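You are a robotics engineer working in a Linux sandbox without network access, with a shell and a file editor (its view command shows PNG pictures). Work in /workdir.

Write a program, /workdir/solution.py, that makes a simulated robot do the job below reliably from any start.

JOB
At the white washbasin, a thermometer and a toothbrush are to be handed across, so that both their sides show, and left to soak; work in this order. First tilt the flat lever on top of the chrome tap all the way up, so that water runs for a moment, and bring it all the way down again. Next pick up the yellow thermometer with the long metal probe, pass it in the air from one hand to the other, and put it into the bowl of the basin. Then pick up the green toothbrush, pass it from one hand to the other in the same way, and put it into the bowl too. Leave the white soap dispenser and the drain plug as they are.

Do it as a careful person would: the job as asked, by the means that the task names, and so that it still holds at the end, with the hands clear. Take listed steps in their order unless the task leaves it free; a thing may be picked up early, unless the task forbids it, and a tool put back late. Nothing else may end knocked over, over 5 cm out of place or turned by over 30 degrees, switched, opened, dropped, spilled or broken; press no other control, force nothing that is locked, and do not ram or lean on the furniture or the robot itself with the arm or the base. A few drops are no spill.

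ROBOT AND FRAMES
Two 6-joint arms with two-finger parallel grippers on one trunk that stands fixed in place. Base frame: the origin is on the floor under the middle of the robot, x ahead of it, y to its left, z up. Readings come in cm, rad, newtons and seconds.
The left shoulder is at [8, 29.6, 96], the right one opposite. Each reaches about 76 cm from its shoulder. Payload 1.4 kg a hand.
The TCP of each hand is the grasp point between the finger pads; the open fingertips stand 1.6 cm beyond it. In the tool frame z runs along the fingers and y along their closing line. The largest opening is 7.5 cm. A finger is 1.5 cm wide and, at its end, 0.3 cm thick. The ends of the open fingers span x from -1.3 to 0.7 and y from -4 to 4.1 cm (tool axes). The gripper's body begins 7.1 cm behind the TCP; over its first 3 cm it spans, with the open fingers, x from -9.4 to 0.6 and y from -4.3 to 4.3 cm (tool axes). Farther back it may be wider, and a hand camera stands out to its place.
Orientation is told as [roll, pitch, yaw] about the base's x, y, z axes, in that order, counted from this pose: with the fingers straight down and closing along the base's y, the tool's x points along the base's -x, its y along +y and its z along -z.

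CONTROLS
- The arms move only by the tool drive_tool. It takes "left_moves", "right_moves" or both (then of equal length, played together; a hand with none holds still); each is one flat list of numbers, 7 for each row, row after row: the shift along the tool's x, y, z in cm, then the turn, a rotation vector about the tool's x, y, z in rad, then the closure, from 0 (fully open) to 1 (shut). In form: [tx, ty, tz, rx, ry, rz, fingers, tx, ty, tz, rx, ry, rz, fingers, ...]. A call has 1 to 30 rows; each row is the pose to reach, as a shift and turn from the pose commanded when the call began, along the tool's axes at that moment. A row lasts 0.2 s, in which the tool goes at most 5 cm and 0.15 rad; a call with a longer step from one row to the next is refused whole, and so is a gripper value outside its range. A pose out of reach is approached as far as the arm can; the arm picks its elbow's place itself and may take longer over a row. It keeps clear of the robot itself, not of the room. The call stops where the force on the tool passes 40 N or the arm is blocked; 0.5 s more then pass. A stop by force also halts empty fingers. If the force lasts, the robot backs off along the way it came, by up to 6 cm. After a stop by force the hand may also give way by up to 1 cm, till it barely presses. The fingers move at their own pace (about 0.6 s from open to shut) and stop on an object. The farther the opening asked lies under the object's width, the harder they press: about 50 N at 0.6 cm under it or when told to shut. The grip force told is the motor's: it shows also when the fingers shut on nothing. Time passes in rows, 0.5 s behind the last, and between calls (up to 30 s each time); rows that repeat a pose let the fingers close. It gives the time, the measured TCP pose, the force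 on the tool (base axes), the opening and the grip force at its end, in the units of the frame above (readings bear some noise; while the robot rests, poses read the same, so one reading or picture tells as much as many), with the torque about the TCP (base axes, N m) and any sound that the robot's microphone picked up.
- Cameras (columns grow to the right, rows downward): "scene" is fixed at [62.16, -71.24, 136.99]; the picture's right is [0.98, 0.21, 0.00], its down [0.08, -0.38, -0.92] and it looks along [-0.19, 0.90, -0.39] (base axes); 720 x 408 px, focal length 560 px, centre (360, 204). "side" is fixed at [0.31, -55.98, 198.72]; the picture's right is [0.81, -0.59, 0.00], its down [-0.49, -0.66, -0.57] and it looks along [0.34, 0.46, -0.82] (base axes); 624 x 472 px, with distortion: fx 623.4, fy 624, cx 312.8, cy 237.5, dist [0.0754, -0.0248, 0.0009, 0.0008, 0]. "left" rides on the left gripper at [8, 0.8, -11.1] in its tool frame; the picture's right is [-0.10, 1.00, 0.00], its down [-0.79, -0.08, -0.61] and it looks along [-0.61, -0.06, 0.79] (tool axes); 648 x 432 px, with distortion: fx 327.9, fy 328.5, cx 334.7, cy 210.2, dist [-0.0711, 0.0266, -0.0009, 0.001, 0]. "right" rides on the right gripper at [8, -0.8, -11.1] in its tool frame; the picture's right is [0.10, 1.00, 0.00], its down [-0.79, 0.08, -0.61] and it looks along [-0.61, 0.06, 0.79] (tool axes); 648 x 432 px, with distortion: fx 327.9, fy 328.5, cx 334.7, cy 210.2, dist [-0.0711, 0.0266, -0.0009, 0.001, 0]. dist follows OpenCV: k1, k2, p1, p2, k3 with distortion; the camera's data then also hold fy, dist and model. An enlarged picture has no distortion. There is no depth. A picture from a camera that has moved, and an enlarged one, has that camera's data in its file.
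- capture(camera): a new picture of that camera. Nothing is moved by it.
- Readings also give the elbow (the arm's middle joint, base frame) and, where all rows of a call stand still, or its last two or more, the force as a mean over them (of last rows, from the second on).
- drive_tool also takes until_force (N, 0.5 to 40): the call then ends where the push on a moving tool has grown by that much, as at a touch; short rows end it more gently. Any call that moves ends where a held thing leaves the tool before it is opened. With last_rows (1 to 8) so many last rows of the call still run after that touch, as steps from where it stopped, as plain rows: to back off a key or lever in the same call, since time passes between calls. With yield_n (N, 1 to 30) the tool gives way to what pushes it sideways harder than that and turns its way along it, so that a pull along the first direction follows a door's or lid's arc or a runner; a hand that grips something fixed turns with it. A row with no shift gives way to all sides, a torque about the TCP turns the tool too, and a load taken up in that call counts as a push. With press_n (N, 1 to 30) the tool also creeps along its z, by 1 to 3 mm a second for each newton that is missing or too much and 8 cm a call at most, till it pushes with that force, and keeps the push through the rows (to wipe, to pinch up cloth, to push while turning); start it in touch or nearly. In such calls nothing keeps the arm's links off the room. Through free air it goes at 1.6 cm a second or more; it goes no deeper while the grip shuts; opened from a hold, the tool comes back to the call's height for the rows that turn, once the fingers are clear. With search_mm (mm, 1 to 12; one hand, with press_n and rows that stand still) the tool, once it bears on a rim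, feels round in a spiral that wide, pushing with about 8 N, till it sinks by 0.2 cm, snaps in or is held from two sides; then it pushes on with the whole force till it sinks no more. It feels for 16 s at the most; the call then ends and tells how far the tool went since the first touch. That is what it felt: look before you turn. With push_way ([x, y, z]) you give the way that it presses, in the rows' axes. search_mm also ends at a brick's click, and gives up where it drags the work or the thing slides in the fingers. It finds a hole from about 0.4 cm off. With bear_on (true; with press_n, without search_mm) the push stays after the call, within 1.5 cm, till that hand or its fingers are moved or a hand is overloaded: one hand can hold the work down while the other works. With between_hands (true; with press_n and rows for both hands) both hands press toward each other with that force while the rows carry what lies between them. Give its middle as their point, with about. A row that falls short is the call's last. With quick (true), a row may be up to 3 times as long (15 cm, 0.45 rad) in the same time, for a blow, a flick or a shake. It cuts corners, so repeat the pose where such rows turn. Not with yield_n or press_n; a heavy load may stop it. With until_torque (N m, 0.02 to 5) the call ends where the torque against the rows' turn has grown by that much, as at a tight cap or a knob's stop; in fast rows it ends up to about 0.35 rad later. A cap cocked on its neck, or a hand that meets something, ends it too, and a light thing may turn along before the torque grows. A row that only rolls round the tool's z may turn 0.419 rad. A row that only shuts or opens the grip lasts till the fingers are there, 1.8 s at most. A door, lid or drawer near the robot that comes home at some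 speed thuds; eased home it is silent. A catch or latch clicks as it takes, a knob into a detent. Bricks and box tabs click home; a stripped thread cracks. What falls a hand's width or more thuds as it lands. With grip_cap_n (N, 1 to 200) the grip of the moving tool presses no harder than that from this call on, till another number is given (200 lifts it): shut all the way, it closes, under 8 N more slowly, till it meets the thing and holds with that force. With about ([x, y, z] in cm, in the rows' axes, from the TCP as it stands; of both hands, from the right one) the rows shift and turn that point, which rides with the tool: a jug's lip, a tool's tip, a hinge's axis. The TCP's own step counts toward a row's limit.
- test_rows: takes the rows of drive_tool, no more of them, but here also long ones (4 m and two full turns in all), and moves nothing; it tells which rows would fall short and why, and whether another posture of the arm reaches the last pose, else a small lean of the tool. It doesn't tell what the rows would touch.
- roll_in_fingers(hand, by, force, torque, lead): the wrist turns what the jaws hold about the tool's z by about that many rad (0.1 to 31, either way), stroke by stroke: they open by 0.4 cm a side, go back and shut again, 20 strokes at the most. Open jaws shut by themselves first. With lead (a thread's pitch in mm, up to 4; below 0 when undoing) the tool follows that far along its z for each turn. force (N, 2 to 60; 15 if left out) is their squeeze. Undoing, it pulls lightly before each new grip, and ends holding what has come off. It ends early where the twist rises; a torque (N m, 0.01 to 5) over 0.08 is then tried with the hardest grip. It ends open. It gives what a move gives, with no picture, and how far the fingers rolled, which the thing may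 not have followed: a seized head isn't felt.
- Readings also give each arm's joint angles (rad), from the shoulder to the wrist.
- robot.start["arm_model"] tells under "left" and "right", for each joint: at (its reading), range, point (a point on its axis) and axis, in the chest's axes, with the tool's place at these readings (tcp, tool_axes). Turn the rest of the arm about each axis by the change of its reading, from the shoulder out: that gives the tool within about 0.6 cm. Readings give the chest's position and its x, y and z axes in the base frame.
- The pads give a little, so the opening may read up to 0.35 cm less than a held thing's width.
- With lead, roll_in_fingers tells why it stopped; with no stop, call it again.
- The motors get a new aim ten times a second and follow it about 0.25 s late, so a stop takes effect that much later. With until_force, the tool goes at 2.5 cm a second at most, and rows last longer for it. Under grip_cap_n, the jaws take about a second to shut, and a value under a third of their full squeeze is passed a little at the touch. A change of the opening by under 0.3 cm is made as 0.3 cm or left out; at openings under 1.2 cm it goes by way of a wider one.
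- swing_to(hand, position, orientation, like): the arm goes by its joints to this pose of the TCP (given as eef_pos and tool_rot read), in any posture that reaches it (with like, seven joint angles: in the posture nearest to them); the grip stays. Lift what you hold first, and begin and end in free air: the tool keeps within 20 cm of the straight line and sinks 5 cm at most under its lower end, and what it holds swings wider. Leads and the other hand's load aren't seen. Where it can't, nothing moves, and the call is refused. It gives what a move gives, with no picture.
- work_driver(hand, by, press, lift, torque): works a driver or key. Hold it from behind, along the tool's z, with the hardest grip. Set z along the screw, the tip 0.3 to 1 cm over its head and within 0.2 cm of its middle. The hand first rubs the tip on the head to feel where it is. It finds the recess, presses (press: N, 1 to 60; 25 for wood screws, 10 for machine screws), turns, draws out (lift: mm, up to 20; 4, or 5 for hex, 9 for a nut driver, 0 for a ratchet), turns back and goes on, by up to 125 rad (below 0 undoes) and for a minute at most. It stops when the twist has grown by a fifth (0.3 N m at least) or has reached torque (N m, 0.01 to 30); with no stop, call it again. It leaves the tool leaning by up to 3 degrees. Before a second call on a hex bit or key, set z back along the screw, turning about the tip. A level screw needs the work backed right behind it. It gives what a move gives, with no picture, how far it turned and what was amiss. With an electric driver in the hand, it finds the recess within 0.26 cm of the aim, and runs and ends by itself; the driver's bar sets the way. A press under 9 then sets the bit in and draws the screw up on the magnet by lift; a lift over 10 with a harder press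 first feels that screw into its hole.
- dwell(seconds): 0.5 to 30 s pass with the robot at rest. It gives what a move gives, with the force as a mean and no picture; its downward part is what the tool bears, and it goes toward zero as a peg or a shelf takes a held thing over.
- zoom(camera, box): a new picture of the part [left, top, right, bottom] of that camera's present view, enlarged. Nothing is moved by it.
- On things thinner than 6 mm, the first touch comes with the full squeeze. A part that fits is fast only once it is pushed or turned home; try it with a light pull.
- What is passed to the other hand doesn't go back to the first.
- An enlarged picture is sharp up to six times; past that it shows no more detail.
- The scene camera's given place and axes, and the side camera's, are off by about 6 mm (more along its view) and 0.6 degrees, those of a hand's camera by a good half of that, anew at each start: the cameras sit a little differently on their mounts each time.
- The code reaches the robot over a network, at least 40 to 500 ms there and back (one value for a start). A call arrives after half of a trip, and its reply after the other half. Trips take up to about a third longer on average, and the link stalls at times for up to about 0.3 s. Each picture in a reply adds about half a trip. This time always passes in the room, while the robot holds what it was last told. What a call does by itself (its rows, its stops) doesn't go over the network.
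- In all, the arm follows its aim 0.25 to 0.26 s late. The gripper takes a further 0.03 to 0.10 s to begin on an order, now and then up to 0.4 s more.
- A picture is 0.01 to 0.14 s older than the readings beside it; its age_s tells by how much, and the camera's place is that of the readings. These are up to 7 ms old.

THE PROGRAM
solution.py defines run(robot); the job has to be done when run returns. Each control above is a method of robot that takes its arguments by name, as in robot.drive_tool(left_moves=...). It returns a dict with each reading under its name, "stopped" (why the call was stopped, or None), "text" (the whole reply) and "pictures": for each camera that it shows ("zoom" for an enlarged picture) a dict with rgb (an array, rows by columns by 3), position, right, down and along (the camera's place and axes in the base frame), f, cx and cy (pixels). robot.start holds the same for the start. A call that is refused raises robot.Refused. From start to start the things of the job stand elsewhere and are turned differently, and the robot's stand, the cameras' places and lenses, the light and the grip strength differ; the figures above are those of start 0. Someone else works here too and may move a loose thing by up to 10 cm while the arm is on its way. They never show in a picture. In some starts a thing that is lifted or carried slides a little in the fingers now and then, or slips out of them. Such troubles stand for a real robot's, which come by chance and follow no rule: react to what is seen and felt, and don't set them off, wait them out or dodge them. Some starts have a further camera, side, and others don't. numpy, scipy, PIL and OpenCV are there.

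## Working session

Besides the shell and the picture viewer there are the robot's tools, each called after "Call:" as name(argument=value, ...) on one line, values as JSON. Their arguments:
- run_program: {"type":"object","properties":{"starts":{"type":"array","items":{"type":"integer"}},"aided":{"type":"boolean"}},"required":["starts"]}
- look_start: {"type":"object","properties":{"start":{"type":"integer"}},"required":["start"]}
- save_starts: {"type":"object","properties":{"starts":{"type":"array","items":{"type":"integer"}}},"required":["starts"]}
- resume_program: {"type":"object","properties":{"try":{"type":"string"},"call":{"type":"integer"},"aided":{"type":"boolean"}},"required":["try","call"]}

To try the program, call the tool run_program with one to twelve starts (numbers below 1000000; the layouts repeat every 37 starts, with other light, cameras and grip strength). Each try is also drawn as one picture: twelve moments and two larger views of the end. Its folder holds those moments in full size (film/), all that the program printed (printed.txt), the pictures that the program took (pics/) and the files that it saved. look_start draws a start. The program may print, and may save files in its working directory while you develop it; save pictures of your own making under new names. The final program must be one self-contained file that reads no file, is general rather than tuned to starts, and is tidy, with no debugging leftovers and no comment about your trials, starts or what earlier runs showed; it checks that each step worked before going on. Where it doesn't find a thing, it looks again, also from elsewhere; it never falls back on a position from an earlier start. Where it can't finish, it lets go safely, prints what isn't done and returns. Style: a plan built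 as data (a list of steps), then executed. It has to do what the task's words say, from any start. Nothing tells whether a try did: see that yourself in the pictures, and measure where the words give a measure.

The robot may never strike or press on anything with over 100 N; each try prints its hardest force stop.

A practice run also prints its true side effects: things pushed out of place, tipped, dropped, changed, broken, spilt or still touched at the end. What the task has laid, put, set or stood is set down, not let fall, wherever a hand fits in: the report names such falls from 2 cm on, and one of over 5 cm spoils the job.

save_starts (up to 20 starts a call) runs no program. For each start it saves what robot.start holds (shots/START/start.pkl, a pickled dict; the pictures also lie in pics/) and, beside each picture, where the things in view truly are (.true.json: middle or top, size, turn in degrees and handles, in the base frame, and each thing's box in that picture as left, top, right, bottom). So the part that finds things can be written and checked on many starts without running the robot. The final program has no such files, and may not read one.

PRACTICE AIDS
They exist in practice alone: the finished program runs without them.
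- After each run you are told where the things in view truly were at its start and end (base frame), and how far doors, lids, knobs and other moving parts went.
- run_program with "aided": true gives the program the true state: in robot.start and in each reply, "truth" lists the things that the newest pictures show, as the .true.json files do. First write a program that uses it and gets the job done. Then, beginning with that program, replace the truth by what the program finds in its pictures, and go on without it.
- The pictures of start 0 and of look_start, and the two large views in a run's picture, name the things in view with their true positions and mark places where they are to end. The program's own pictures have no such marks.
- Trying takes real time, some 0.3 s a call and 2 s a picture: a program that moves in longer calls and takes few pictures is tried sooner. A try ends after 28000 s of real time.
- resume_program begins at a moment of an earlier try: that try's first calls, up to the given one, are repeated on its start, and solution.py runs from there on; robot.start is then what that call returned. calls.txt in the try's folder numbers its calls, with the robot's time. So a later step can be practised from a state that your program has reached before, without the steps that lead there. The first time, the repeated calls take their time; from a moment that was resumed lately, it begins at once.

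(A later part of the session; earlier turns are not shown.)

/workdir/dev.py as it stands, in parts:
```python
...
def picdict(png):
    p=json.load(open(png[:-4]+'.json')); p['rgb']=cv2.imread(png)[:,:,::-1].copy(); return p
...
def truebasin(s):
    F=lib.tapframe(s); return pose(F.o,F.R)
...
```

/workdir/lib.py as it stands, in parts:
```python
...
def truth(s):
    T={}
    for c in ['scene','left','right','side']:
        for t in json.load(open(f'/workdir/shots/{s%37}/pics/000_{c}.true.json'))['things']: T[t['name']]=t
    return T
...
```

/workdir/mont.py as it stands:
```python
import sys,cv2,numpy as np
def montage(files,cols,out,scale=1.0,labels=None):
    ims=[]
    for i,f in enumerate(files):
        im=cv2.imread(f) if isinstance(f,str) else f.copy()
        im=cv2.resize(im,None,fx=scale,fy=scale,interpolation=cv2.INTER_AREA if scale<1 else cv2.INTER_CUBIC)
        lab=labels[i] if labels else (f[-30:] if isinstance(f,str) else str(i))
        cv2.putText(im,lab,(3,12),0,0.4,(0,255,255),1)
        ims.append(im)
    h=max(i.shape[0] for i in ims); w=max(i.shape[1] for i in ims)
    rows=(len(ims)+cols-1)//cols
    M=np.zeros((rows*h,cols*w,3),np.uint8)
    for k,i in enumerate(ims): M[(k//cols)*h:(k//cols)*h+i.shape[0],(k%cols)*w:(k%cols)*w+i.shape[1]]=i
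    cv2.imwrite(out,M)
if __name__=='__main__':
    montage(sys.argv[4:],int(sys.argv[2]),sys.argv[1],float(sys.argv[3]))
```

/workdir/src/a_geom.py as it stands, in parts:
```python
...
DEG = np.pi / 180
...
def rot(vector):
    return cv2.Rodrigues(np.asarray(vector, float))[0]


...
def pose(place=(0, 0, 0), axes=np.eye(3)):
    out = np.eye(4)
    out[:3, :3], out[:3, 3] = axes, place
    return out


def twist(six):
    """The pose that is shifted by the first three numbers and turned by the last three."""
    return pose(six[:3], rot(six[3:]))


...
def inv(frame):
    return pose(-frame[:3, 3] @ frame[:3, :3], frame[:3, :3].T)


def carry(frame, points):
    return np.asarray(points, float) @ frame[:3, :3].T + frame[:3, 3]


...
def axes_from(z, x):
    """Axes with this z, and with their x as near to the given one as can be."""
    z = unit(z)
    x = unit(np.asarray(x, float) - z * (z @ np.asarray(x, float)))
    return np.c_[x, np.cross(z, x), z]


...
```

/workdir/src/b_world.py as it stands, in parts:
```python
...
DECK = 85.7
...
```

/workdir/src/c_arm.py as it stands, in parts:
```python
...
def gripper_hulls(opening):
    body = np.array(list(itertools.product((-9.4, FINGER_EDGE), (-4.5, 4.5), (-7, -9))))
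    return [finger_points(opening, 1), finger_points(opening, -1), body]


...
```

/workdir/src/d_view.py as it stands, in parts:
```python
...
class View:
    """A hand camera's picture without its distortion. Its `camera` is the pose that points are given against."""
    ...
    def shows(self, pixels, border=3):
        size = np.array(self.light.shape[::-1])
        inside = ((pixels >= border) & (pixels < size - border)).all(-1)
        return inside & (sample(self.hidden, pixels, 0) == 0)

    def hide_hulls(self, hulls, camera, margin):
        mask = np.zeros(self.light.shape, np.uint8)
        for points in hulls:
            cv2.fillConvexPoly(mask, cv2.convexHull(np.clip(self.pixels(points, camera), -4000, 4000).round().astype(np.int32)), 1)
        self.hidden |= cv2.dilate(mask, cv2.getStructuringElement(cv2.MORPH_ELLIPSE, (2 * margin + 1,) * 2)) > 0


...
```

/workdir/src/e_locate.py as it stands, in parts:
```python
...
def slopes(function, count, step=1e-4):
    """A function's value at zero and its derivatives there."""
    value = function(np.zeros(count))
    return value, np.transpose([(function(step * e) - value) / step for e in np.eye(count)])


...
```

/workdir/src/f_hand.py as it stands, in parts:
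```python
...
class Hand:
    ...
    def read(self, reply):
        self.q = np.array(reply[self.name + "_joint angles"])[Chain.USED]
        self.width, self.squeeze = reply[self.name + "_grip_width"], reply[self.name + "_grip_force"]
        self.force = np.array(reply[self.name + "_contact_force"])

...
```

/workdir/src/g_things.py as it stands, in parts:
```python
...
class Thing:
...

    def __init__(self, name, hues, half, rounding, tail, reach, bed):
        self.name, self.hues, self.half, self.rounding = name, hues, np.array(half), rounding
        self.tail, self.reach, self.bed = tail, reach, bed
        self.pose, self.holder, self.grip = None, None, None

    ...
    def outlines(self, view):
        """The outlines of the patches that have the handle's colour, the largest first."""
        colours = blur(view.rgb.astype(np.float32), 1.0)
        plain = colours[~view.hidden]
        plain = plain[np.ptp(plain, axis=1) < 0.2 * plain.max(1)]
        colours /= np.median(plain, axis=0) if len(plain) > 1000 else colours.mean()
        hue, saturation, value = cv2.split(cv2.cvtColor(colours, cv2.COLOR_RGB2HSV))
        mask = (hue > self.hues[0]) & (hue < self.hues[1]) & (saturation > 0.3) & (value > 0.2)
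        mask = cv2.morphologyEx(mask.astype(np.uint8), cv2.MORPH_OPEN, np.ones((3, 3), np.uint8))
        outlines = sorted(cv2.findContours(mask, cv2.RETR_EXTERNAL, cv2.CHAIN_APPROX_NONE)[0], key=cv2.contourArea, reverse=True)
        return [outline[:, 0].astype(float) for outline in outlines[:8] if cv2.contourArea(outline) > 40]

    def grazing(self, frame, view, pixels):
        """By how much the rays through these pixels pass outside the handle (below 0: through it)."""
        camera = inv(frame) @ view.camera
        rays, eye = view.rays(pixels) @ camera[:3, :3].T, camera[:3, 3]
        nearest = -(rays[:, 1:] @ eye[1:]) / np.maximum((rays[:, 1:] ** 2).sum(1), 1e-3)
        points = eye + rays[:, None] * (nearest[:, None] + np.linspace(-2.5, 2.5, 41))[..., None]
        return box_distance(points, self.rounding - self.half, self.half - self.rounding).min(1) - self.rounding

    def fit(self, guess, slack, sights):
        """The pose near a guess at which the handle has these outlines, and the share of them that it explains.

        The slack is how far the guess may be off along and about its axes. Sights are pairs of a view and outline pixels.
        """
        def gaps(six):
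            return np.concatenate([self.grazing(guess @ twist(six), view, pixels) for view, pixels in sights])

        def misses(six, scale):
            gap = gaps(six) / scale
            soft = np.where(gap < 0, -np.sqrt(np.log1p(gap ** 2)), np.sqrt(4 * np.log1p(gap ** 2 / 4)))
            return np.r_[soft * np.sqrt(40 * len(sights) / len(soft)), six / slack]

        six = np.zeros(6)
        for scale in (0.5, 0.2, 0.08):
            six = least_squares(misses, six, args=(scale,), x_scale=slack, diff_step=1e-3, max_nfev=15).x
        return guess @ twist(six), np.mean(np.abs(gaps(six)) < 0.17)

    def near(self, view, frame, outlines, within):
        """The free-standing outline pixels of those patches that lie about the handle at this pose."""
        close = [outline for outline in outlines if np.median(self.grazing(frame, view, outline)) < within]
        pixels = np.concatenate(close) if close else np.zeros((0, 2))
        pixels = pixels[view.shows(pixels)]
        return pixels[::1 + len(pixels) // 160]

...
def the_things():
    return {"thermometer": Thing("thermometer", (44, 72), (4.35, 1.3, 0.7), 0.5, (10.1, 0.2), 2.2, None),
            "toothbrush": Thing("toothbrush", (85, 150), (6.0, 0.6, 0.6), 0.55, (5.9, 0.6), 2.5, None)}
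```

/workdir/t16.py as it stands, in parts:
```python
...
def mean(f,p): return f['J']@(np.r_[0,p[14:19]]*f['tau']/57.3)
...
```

View /workdir/v/a.png

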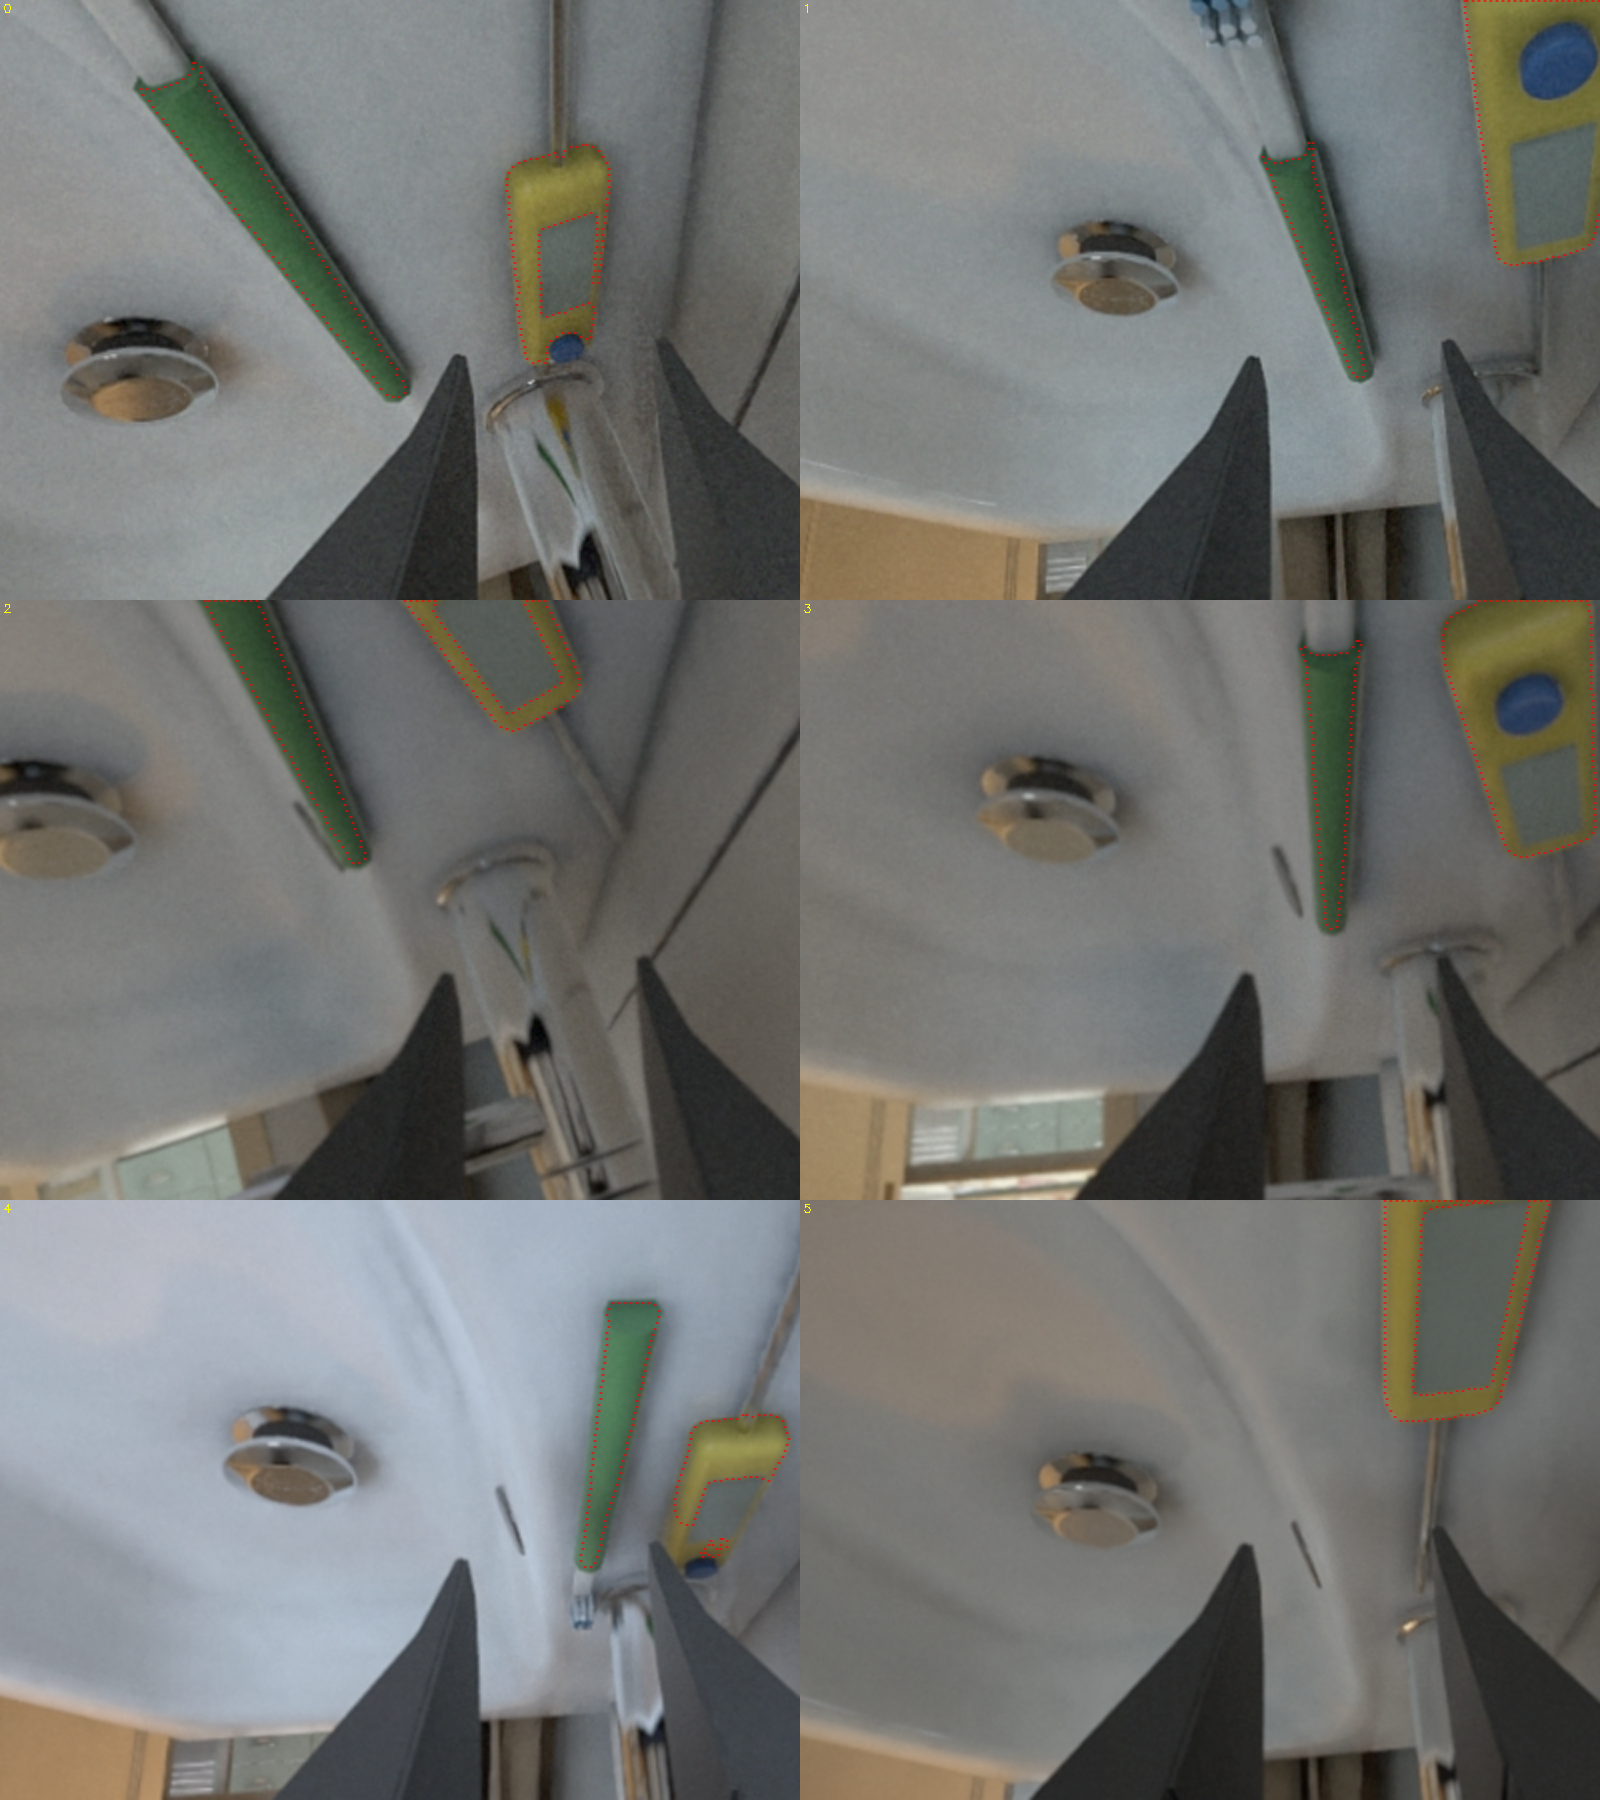

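```bash
cd /workdir && python3 - <<'E'
import re
s=open('src/g_things.py').read()
s=s.replace('''        mask = (hue > self.hues[0]) & (hue < self.hues[1]) & (saturation > 0.3) & (value > 0.2)
        mask = cv2.morphologyEx(mask.astype(np.uint8), cv2.MORPH_OPEN, np.ones((3, 3), np.uint8))
''','''        tinted = (hue > self.hues[0]) & (hue < self.hues[1]) & (value > 0.15)
        core = ndimage.binary_opening(tinted & (saturation > 0.3), np.ones((3, 3)))
        mask = (ndimage.binary_dilation(core, iterations=3) & tinted & (saturation > 0.2)).astype(np.uint8)
''')
s=s.replace('''        pixels = np.concatenate(close) if close else np.zeros((0, 2))
        pixels = pixels[view.shows(pixels)]
''','''        if not close:
            return np.zeros((0, 2))
        pixels = np.concatenate(close)
        hull = cv2.convexHull(pixels.astype(np.float32))
        pixels = pixels[view.shows(pixels) & [cv2.pointPolygonTest(hull, tuple(pixel), True) < 2 for pixel in pixels]]
''')
open('src/g_things.py','w').write(s)
E
cat > t23.py <<'E'
from dev import *
import sys
D={'thermometer':[], 'toothbrush':[]}; th=the_things()
for s,k,png,cam,w,mount in pickle.load(open('views.pkl','rb')):
    if k<7: continue
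    v=View(picdict(png)); v.camera=cam; v.hide_hulls(gripper_hulls(w),mount,7); B=inv(truebasin(s)); T=lib.truth(s)
    for n,t in th.items():
        tt=T['bath thermometer' if n[1]=='h' else 'toothbrush']; c=carry(B,tt['centre']); a=B[:3,:3]@rot(tt['yaw']*DEG*Z)@X
        f=pose(c-a*(5.05 if n[1]=='h' else 2.95),axes_from(Z,a)); f[2,3]=DECK+t.half[2]
        px=t.near(v,f,t.outlines(v),.8)
        if len(px)>40: D[n].append((s,k,v,f,px[::2]))
for n,t in th.items():
    N=len(D[n])
    def res(p):
        t.half=p[:3]; t.rounding=p[3]; out=[]
        for i,(s,k,v,f,px) in enumerate(D[n]):
            e=p[4+4*i:8+4*i]; g=f@twist([e[0],e[1],0,0,0,e[2]]); g[2,3]=DECK+p[2]+e[3]
            out+=[t.grazing(g,v,px)/.05/3,e/[.4,.3,.02,.15]]
        return np.concatenate(out)
    r=least_squares(res,np.r_[t.half,t.rounding-.1,np.zeros(4*N)]+1e-3,loss='soft_l1',diff_step=None,max_nfev=15)
    print(n,r.x[:4],r.cost); E=r.x[4:].reshape(-1,4); print(E.mean(0),E.std(0))
    for i,(s,k,v,f,px) in enumerate(D[n]):
        e=E[i]; g=f@twist([e[0],e[1],0,0,0,e[2]]); g[2,3]=DECK+r.x[2]+e[3]; gz=t.grazing(g,v,px); print(s,k,e*[1,1,57,1],np.percentile(gz,[5,25,75,95]))
E
time python3 t23.py
```

```text
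thermometer [4.26 1.3  0.68 0.61] 70.05120483742758
[-0.07  0.02 -0.    0.04] [0.17 0.11 0.01 0.12]
1 7 [-0.15  0.08 -0.18  0.37] [-0.06 -0.02  0.04  0.14]
1 8 [-0.04  0.    0.21  0.22] [-0.06 -0.02  0.04  0.07]
1 9 [-0.19  0.06 -0.07  0.19] [-0.04 -0.01  0.03  0.07]
1 10 [-0.16 -0.12 -0.11  0.06] [-0.06 -0.02  0.02  0.08]
5 7 [-0.05  0.11  0.01 -0.03] [-0.04 -0.02  0.01  0.03]
5 8 [-0.15  0.11  0.24 -0.04] [-0.03 -0.02  0.01  0.03]
5 9 [-0.06  0.03  0.01 -0.01] [-0.03 -0.01  0.01  0.02]
5 10 [-0.14  0.23 -0.2   0.03] [-0.02 -0.01  0.02  0.03]
12 7 [ 0.19 -0.03  0.23 -0.12] [-0.06 -0.04 -0.01  0.  ]
12 8 [ 0.17  0.01 -0.02 -0.07] [-0.05 -0.03  0.    0.02]
12 9 [ 0.11 -0.05 -0.13 -0.02] [-0.03 -0.02  0.    0.02]
12 10 [-0.04  0.16 -0.04  0.  ] [-0.03 -0.01  0.02  0.03]
18 7 [ 0.   -0.13 -0.04 -0.  ] [-0.07 -0.02  0.01  0.09]
18 8 [-0.08 -0.18 -0.09 -0.05] [-0.08 -0.04  0.01  0.05]
18 9 [-0.07 -0.09 -0.1  -0.  ] [-0.06 -0.03  0.01  0.09]
18 10 [-0.48 -0.11 -1.32 -0.24] [-0.35 -0.09  0.03  0.07]
23 7 [-0.05  0.22  0.04  0.06] [-0.02 -0.01  0.02  0.04]
23 8 [-0.39  0.04  0.39  0.17] [-0.02  0.01  0.03  0.05]
23 9 [ 0.01 -0.02  0.19  0.19] [-0.02 -0.    0.03  0.04]
23 10 [-0.11  0.26 -0.04  0.06] [-0.02  0.    0.01  0.03]
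30 7 [ 0.13 -0.02  0.35 -0.05] [-0.12 -0.05  0.04  0.06]
30 8 [ 0.21 -0.05  0.   -0.06] [-0.13 -0.06  0.03  0.06]
30 9 [-0.3   0.04  0.07  0.13] [-0.02 -0.01  0.03  0.05]
30 10 [0.05 0.01 0.2  0.07] [-0.05 -0.01  0.03  0.05]
toothbrush [6.26 0.47 0.6  0.5 ] 51.47207804343135
[ 0.05 -0.02 -0.    0.02] [0.15 0.1  0.01 0.04]
1 7 [-0.24  0.02 -0.77  0.06] [-0.07 -0.02  0.02  0.04]
1 8 [-0.06  0.03 -0.42  0.  ] [-0.06 -0.02  0.01  0.05]
1 9 [-0.01  0.1  -0.83  0.05] [-0.05 -0.02  0.02  0.06]
1 10 [ 0.   -0.13 -0.99  0.08] [-0.05 -0.01  0.02  0.07]
5 7 [ 0.02 -0.14  0.48 -0.02] [-0.09 -0.03  0.02  0.04]
5 8 [-0.24 -0.06  0.22  0.01] [-0.12 -0.03  0.01  0.03]
5 9 [0.02 0.02 0.21 0.06] [-0.05 -0.02  0.02  0.04]
5 10 [ 0.06 -0.15  0.03  0.  ] [-0.09 -0.05  0.02  0.09]
12 7 [ 0.01 -0.03  0.55 -0.04] [-0.12 -0.06 -0.01  0.01]
12 8 [ 0.03 -0.04  0.07 -0.07] [-0.11 -0.06 -0.02  0.02]
12 9 [-0.13  0.07  0.15  0.01] [-0.06 -0.03  0.01  0.02]
12 10 [ 0.08 -0.06  0.36  0.07] [-0.05 -0.01  0.03  0.07]
18 7 [ 0.19  0.14 -0.26 -0.04] [-0.09 -0.05  0.    0.03]
18 8 [ 0.2   0.13 -0.69  0.03] [-0.07 -0.02  0.03  0.07]
18 9 [ 0.02  0.07 -0.41  0.06] [-0.03  0.01  0.04  0.05]
18 10 [ 0.23  0.04 -0.43  0.02] [-0.08 -0.03  0.04  0.07]
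23 7 [ 0.41 -0.18  0.17  0.  ] [-0.02 -0.    0.02  0.03]
23 8 [-0.    0.03  0.87  0.02] [-0.02 -0.01  0.01  0.05]
30 7 [ 0.11 -0.11  0.4   0.05] [-0.03  0.    0.03  0.06]
30 8 [ 0.05 -0.14  0.86  0.07] [-0.01  0.01  0.04  0.05]
30 10 [ 0.21 -0.06 -0.1   0.06] [-0.04 -0.01  0.05  0.07]
real	0m17.503s
user	0m19.828s
sys	0m0.324s
```

```bash
cd /workdir && python3 - <<'E'
s=open('src/g_things.py').read()
s=s.replace('(4.35, 1.3, 0.7), 0.5, (10.1, 0.2), 2.2, None)','(4.28, 1.3, 0.68), 0.58, (10.2, 0.2))').replace('(6.0, 0.6, 0.6), 0.55, (5.9, 0.6), 2.5, None)','(6.24, 0.48, 0.58), 0.46, (5.6, 0.6))')
s=s.replace('rounding, tail, reach, bed):','rounding, tail):').replace('self.tail, self.reach, self.bed = tail, reach, bed\n        self.pose, self.holder, self.grip = None, None, None','self.tail, self.pose, self.holder, self.grip = tail, None, None, None')
s=s.replace(', x_scale=slack, diff_step=1e-3, max_nfev=15).x',', jac=lambda six, scale: slopes(lambda nudge: misses(six + nudge, scale), 6)[1],\n                                x_scale=slack, max_nfev=15).x')
open('src/g_things.py','w').write(s)
E
time python3 t21.py
```

```text
1 1 | +1 -5.16 -0.53 -0.08 -0.07 ; 0.97 1.02 0.79 -0.10 0.3s | +1 -2.79 -0.49 -0.44  0.05 ; 0.96 0.98 0.63 0.15 0.3s
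1 6 | +1 -6.20 -0.09  0.13  0.21 ; 0.98 1.29 0.02 0.30 0.2s | +1 -4.29  0.04 -0.46  0.05 ; 0.98 1.07 -0.64 0.50 0.3s
1 7 | +1 -5.57 -0.03  0.23 -0.55 ; 0.98 1.23 0.27 0.79 0.3s | +1 -3.47  0.03 -0.33 -0.77 ; 0.98 1.07 0.17 0.81 0.3s
1 8 | +1 -5.36 -0.06  0.18  0.03 ; 1.00 1.28 0.34 0.60 0.3s | none                                                    
1 9 | +1 -5.38  0.03  0.21 -0.11 ; 0.99 1.19 0.25 0.89 0.3s | -1  3.04  0.12 -0.28 -0.79 ; 1.00 1.06 0.30 0.30 0.4s
1 10 | +1 -3.25 -0.20  0.03 -0.95 ; 0.61 0.47 0.30 0.84 0.3s | +1 -3.02 -0.13 -0.26 -0.98 ; 1.00 1.10 0.28 0.86 0.3s
5 1 | +1 -5.13  0.37  0.05  0.56 ; 0.94 1.03 0.03 0.93 0.3s | +1 -2.81 -0.58 -0.44 -0.14 ; 0.97 0.98 0.72 0.19 0.3s
5 6 | none                                                     | -1  2.97 -0.16 -0.42  0.76 ; 0.94 1.01 0.52 0.30 0.3s
5 7 | +1 -5.03  0.12 -0.01  0.07 ; 1.00 1.11 0.47 0.30 0.2s | +1 -3.05 -0.14 -0.36  0.53 ; 0.95 1.03 0.15 0.87 0.3s
5 8 | +1 -5.14  0.11  0.01  0.30 ; 1.00 1.14 0.51 0.03 0.3s | +1 -0.13 -0.02 -0.39  0.37 ; 0.94 0.47 0.30 0.42 0.2s
5 9 | +1 -3.22  0.03  0.02  0.02 ; 0.78 0.66 0.41 0.30 0.2s | -1  2.98  0.04 -0.29  0.35 ; 1.00 1.06 0.30 0.30 0.3s
5 10 | +1 -5.22  0.23  0.10 -0.23 ; 1.00 1.03 0.67 0.30 0.3s | +1 -2.91 -0.15 -0.31  0.07 ; 1.00 1.12 0.23 0.84 0.3s
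12 1 | +1 -4.86  0.36 -0.06  0.87 ; 0.95 1.03 0.75 0.11 0.3s | +1 -2.74 -0.35 -0.42  0.03 ; 0.97 0.98 0.60 0.16 0.3s
12 6 | +1 -4.39 -0.02 -0.05 -1.19 ; 0.93 1.11 0.73 -0.01 0.3s | -1  1.49 -0.17 -0.40  0.97 ; 0.70 0.88 0.54 0.35 0.3s
12 7 | +1 -4.77 -0.04 -0.11  0.09 ; 1.00 1.10 0.57 0.03 0.2s | +1 -2.99 -0.04 -0.40  0.63 ; 0.96 1.00 0.40 0.73 0.3s
12 8 | +1 -4.77 -0.02 -0.05 -0.23 ; 1.00 1.16 0.58 0.10 0.3s | +1 -2.97 -0.03 -0.41  0.05 ; 0.99 1.05 0.30 0.90 0.3s
12 9 | +1 -3.02 -0.07 -0.03 -0.32 ; 0.73 0.64 0.64 0.30 0.3s | +1 -3.31  0.09 -0.39  0.11 ; 1.00 0.87 0.05 0.30 0.3s
12 10 | +1 -5.04  0.16  0.06 -0.02 ; 1.00 1.14 0.55 0.30 0.3s | +1 -2.88 -0.06 -0.25  0.42 ; 1.00 1.07 0.28 0.30 0.4s
18 1 | +1 -5.15 -0.52 -0.06 -0.42 ; 0.96 1.02 0.77 0.02 0.3s | +1 -3.13  0.57 -0.43 -1.07 ; 0.93 0.97 0.37 0.66 0.4s
18 6 | +1 -5.94  0.08  0.05 -0.69 ; 0.94 1.36 0.37 0.49 0.2s | +1 -2.06 -0.02 -0.44 -0.70 ; 1.00 1.12 0.59 0.13 0.3s
18 7 | +1 -5.11 -0.14  0.06  0.13 ; 0.96 1.21 0.43 0.93 0.3s | +1 -2.71  0.16 -0.40 -0.18 ; 1.00 1.06 0.44 0.02 0.3s
18 8 | +1 -5.27 -0.20 -0.03  0.06 ; 0.99 1.26 0.58 0.87 0.3s | +1 -2.73  0.14 -0.33 -0.66 ; 1.00 1.08 0.30 -0.01 0.3s
18 9 | +1 -5.26 -0.11  0.01 -0.10 ; 1.00 1.19 0.50 0.91 0.3s | +1 -2.89  0.07 -0.24 -0.42 ; 1.00 1.02 0.51 0.30 0.2s
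18 10 | +1 -5.36  0.04 -0.01 -2.54 ; 0.88 1.11 0.30 0.75 0.4s | +1 -2.77  0.03 -0.27 -0.39 ; 1.00 1.10 0.49 0.06 0.3s
23 1 | +1 -5.15  0.41 -0.07 -0.22 ; 0.97 1.05 -0.07 0.86 0.2s | +1 -2.47 -0.00 -0.30  0.42 ; 0.99 1.02 0.42 0.07 0.3s
23 6 | +1 -4.77  0.13  0.02  0.32 ; 1.00 1.19 0.64 0.30 0.2s | +1 -1.77 -0.42 -0.35  0.42 ; 0.96 0.70 0.30 0.91 0.3s
23 7 | +1 -5.04  0.23 -0.01  0.07 ; 1.00 1.08 0.80 0.30 0.2s | -1  4.46 -0.20 -0.23  0.34 ; 0.94 0.71 0.30 0.30 0.2s
23 8 | +1 -5.40  0.04  0.13  0.54 ; 1.00 1.11 0.61 0.30 0.2s | none                                                    
23 9 | none                                                     | none                                                    
23 10 | +1 -3.41  0.26  0.01  0.02 ; 0.80 0.64 0.92 0.30 0.3s | none                                                    
30 1 | +1 -5.08 -0.17  0.09  0.45 ; 0.87 1.05 0.63 -0.05 0.3s | +1 -3.21  0.38 -0.47 -0.58 ; 0.98 1.00 -0.09 0.72 0.3s
30 6 | +1 -4.97 -0.08  0.08  1.13 ; 1.00 0.61 -0.07 0.89 0.1s | +1 -2.59  0.09 -0.40  0.78 ; 1.00 1.07 0.38 -0.07 0.3s
30 7 | +1 -4.93 -0.01  0.06  0.82 ; 0.98 1.11 0.00 0.91 0.2s | none                                                    
30 8 | +1 -4.80 -0.05  0.06  0.94 ; 0.96 1.16 -0.12 0.91 0.2s | +1  0.34 -0.09 -0.23  1.17 ; 0.94 0.50 0.80 0.30 0.2s
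30 9 | +1 -7.26 -0.00  0.14  0.75 ; 0.87 0.65 -0.13 0.30 0.2s | none                                                    
30 10 | +1 -5.00 -0.01  0.12  0.37 ; 1.00 1.03 0.06 0.30 0.2s | none                                                    
real	0m20.781s
user	0m20.725s
sys	0m0.405s
```

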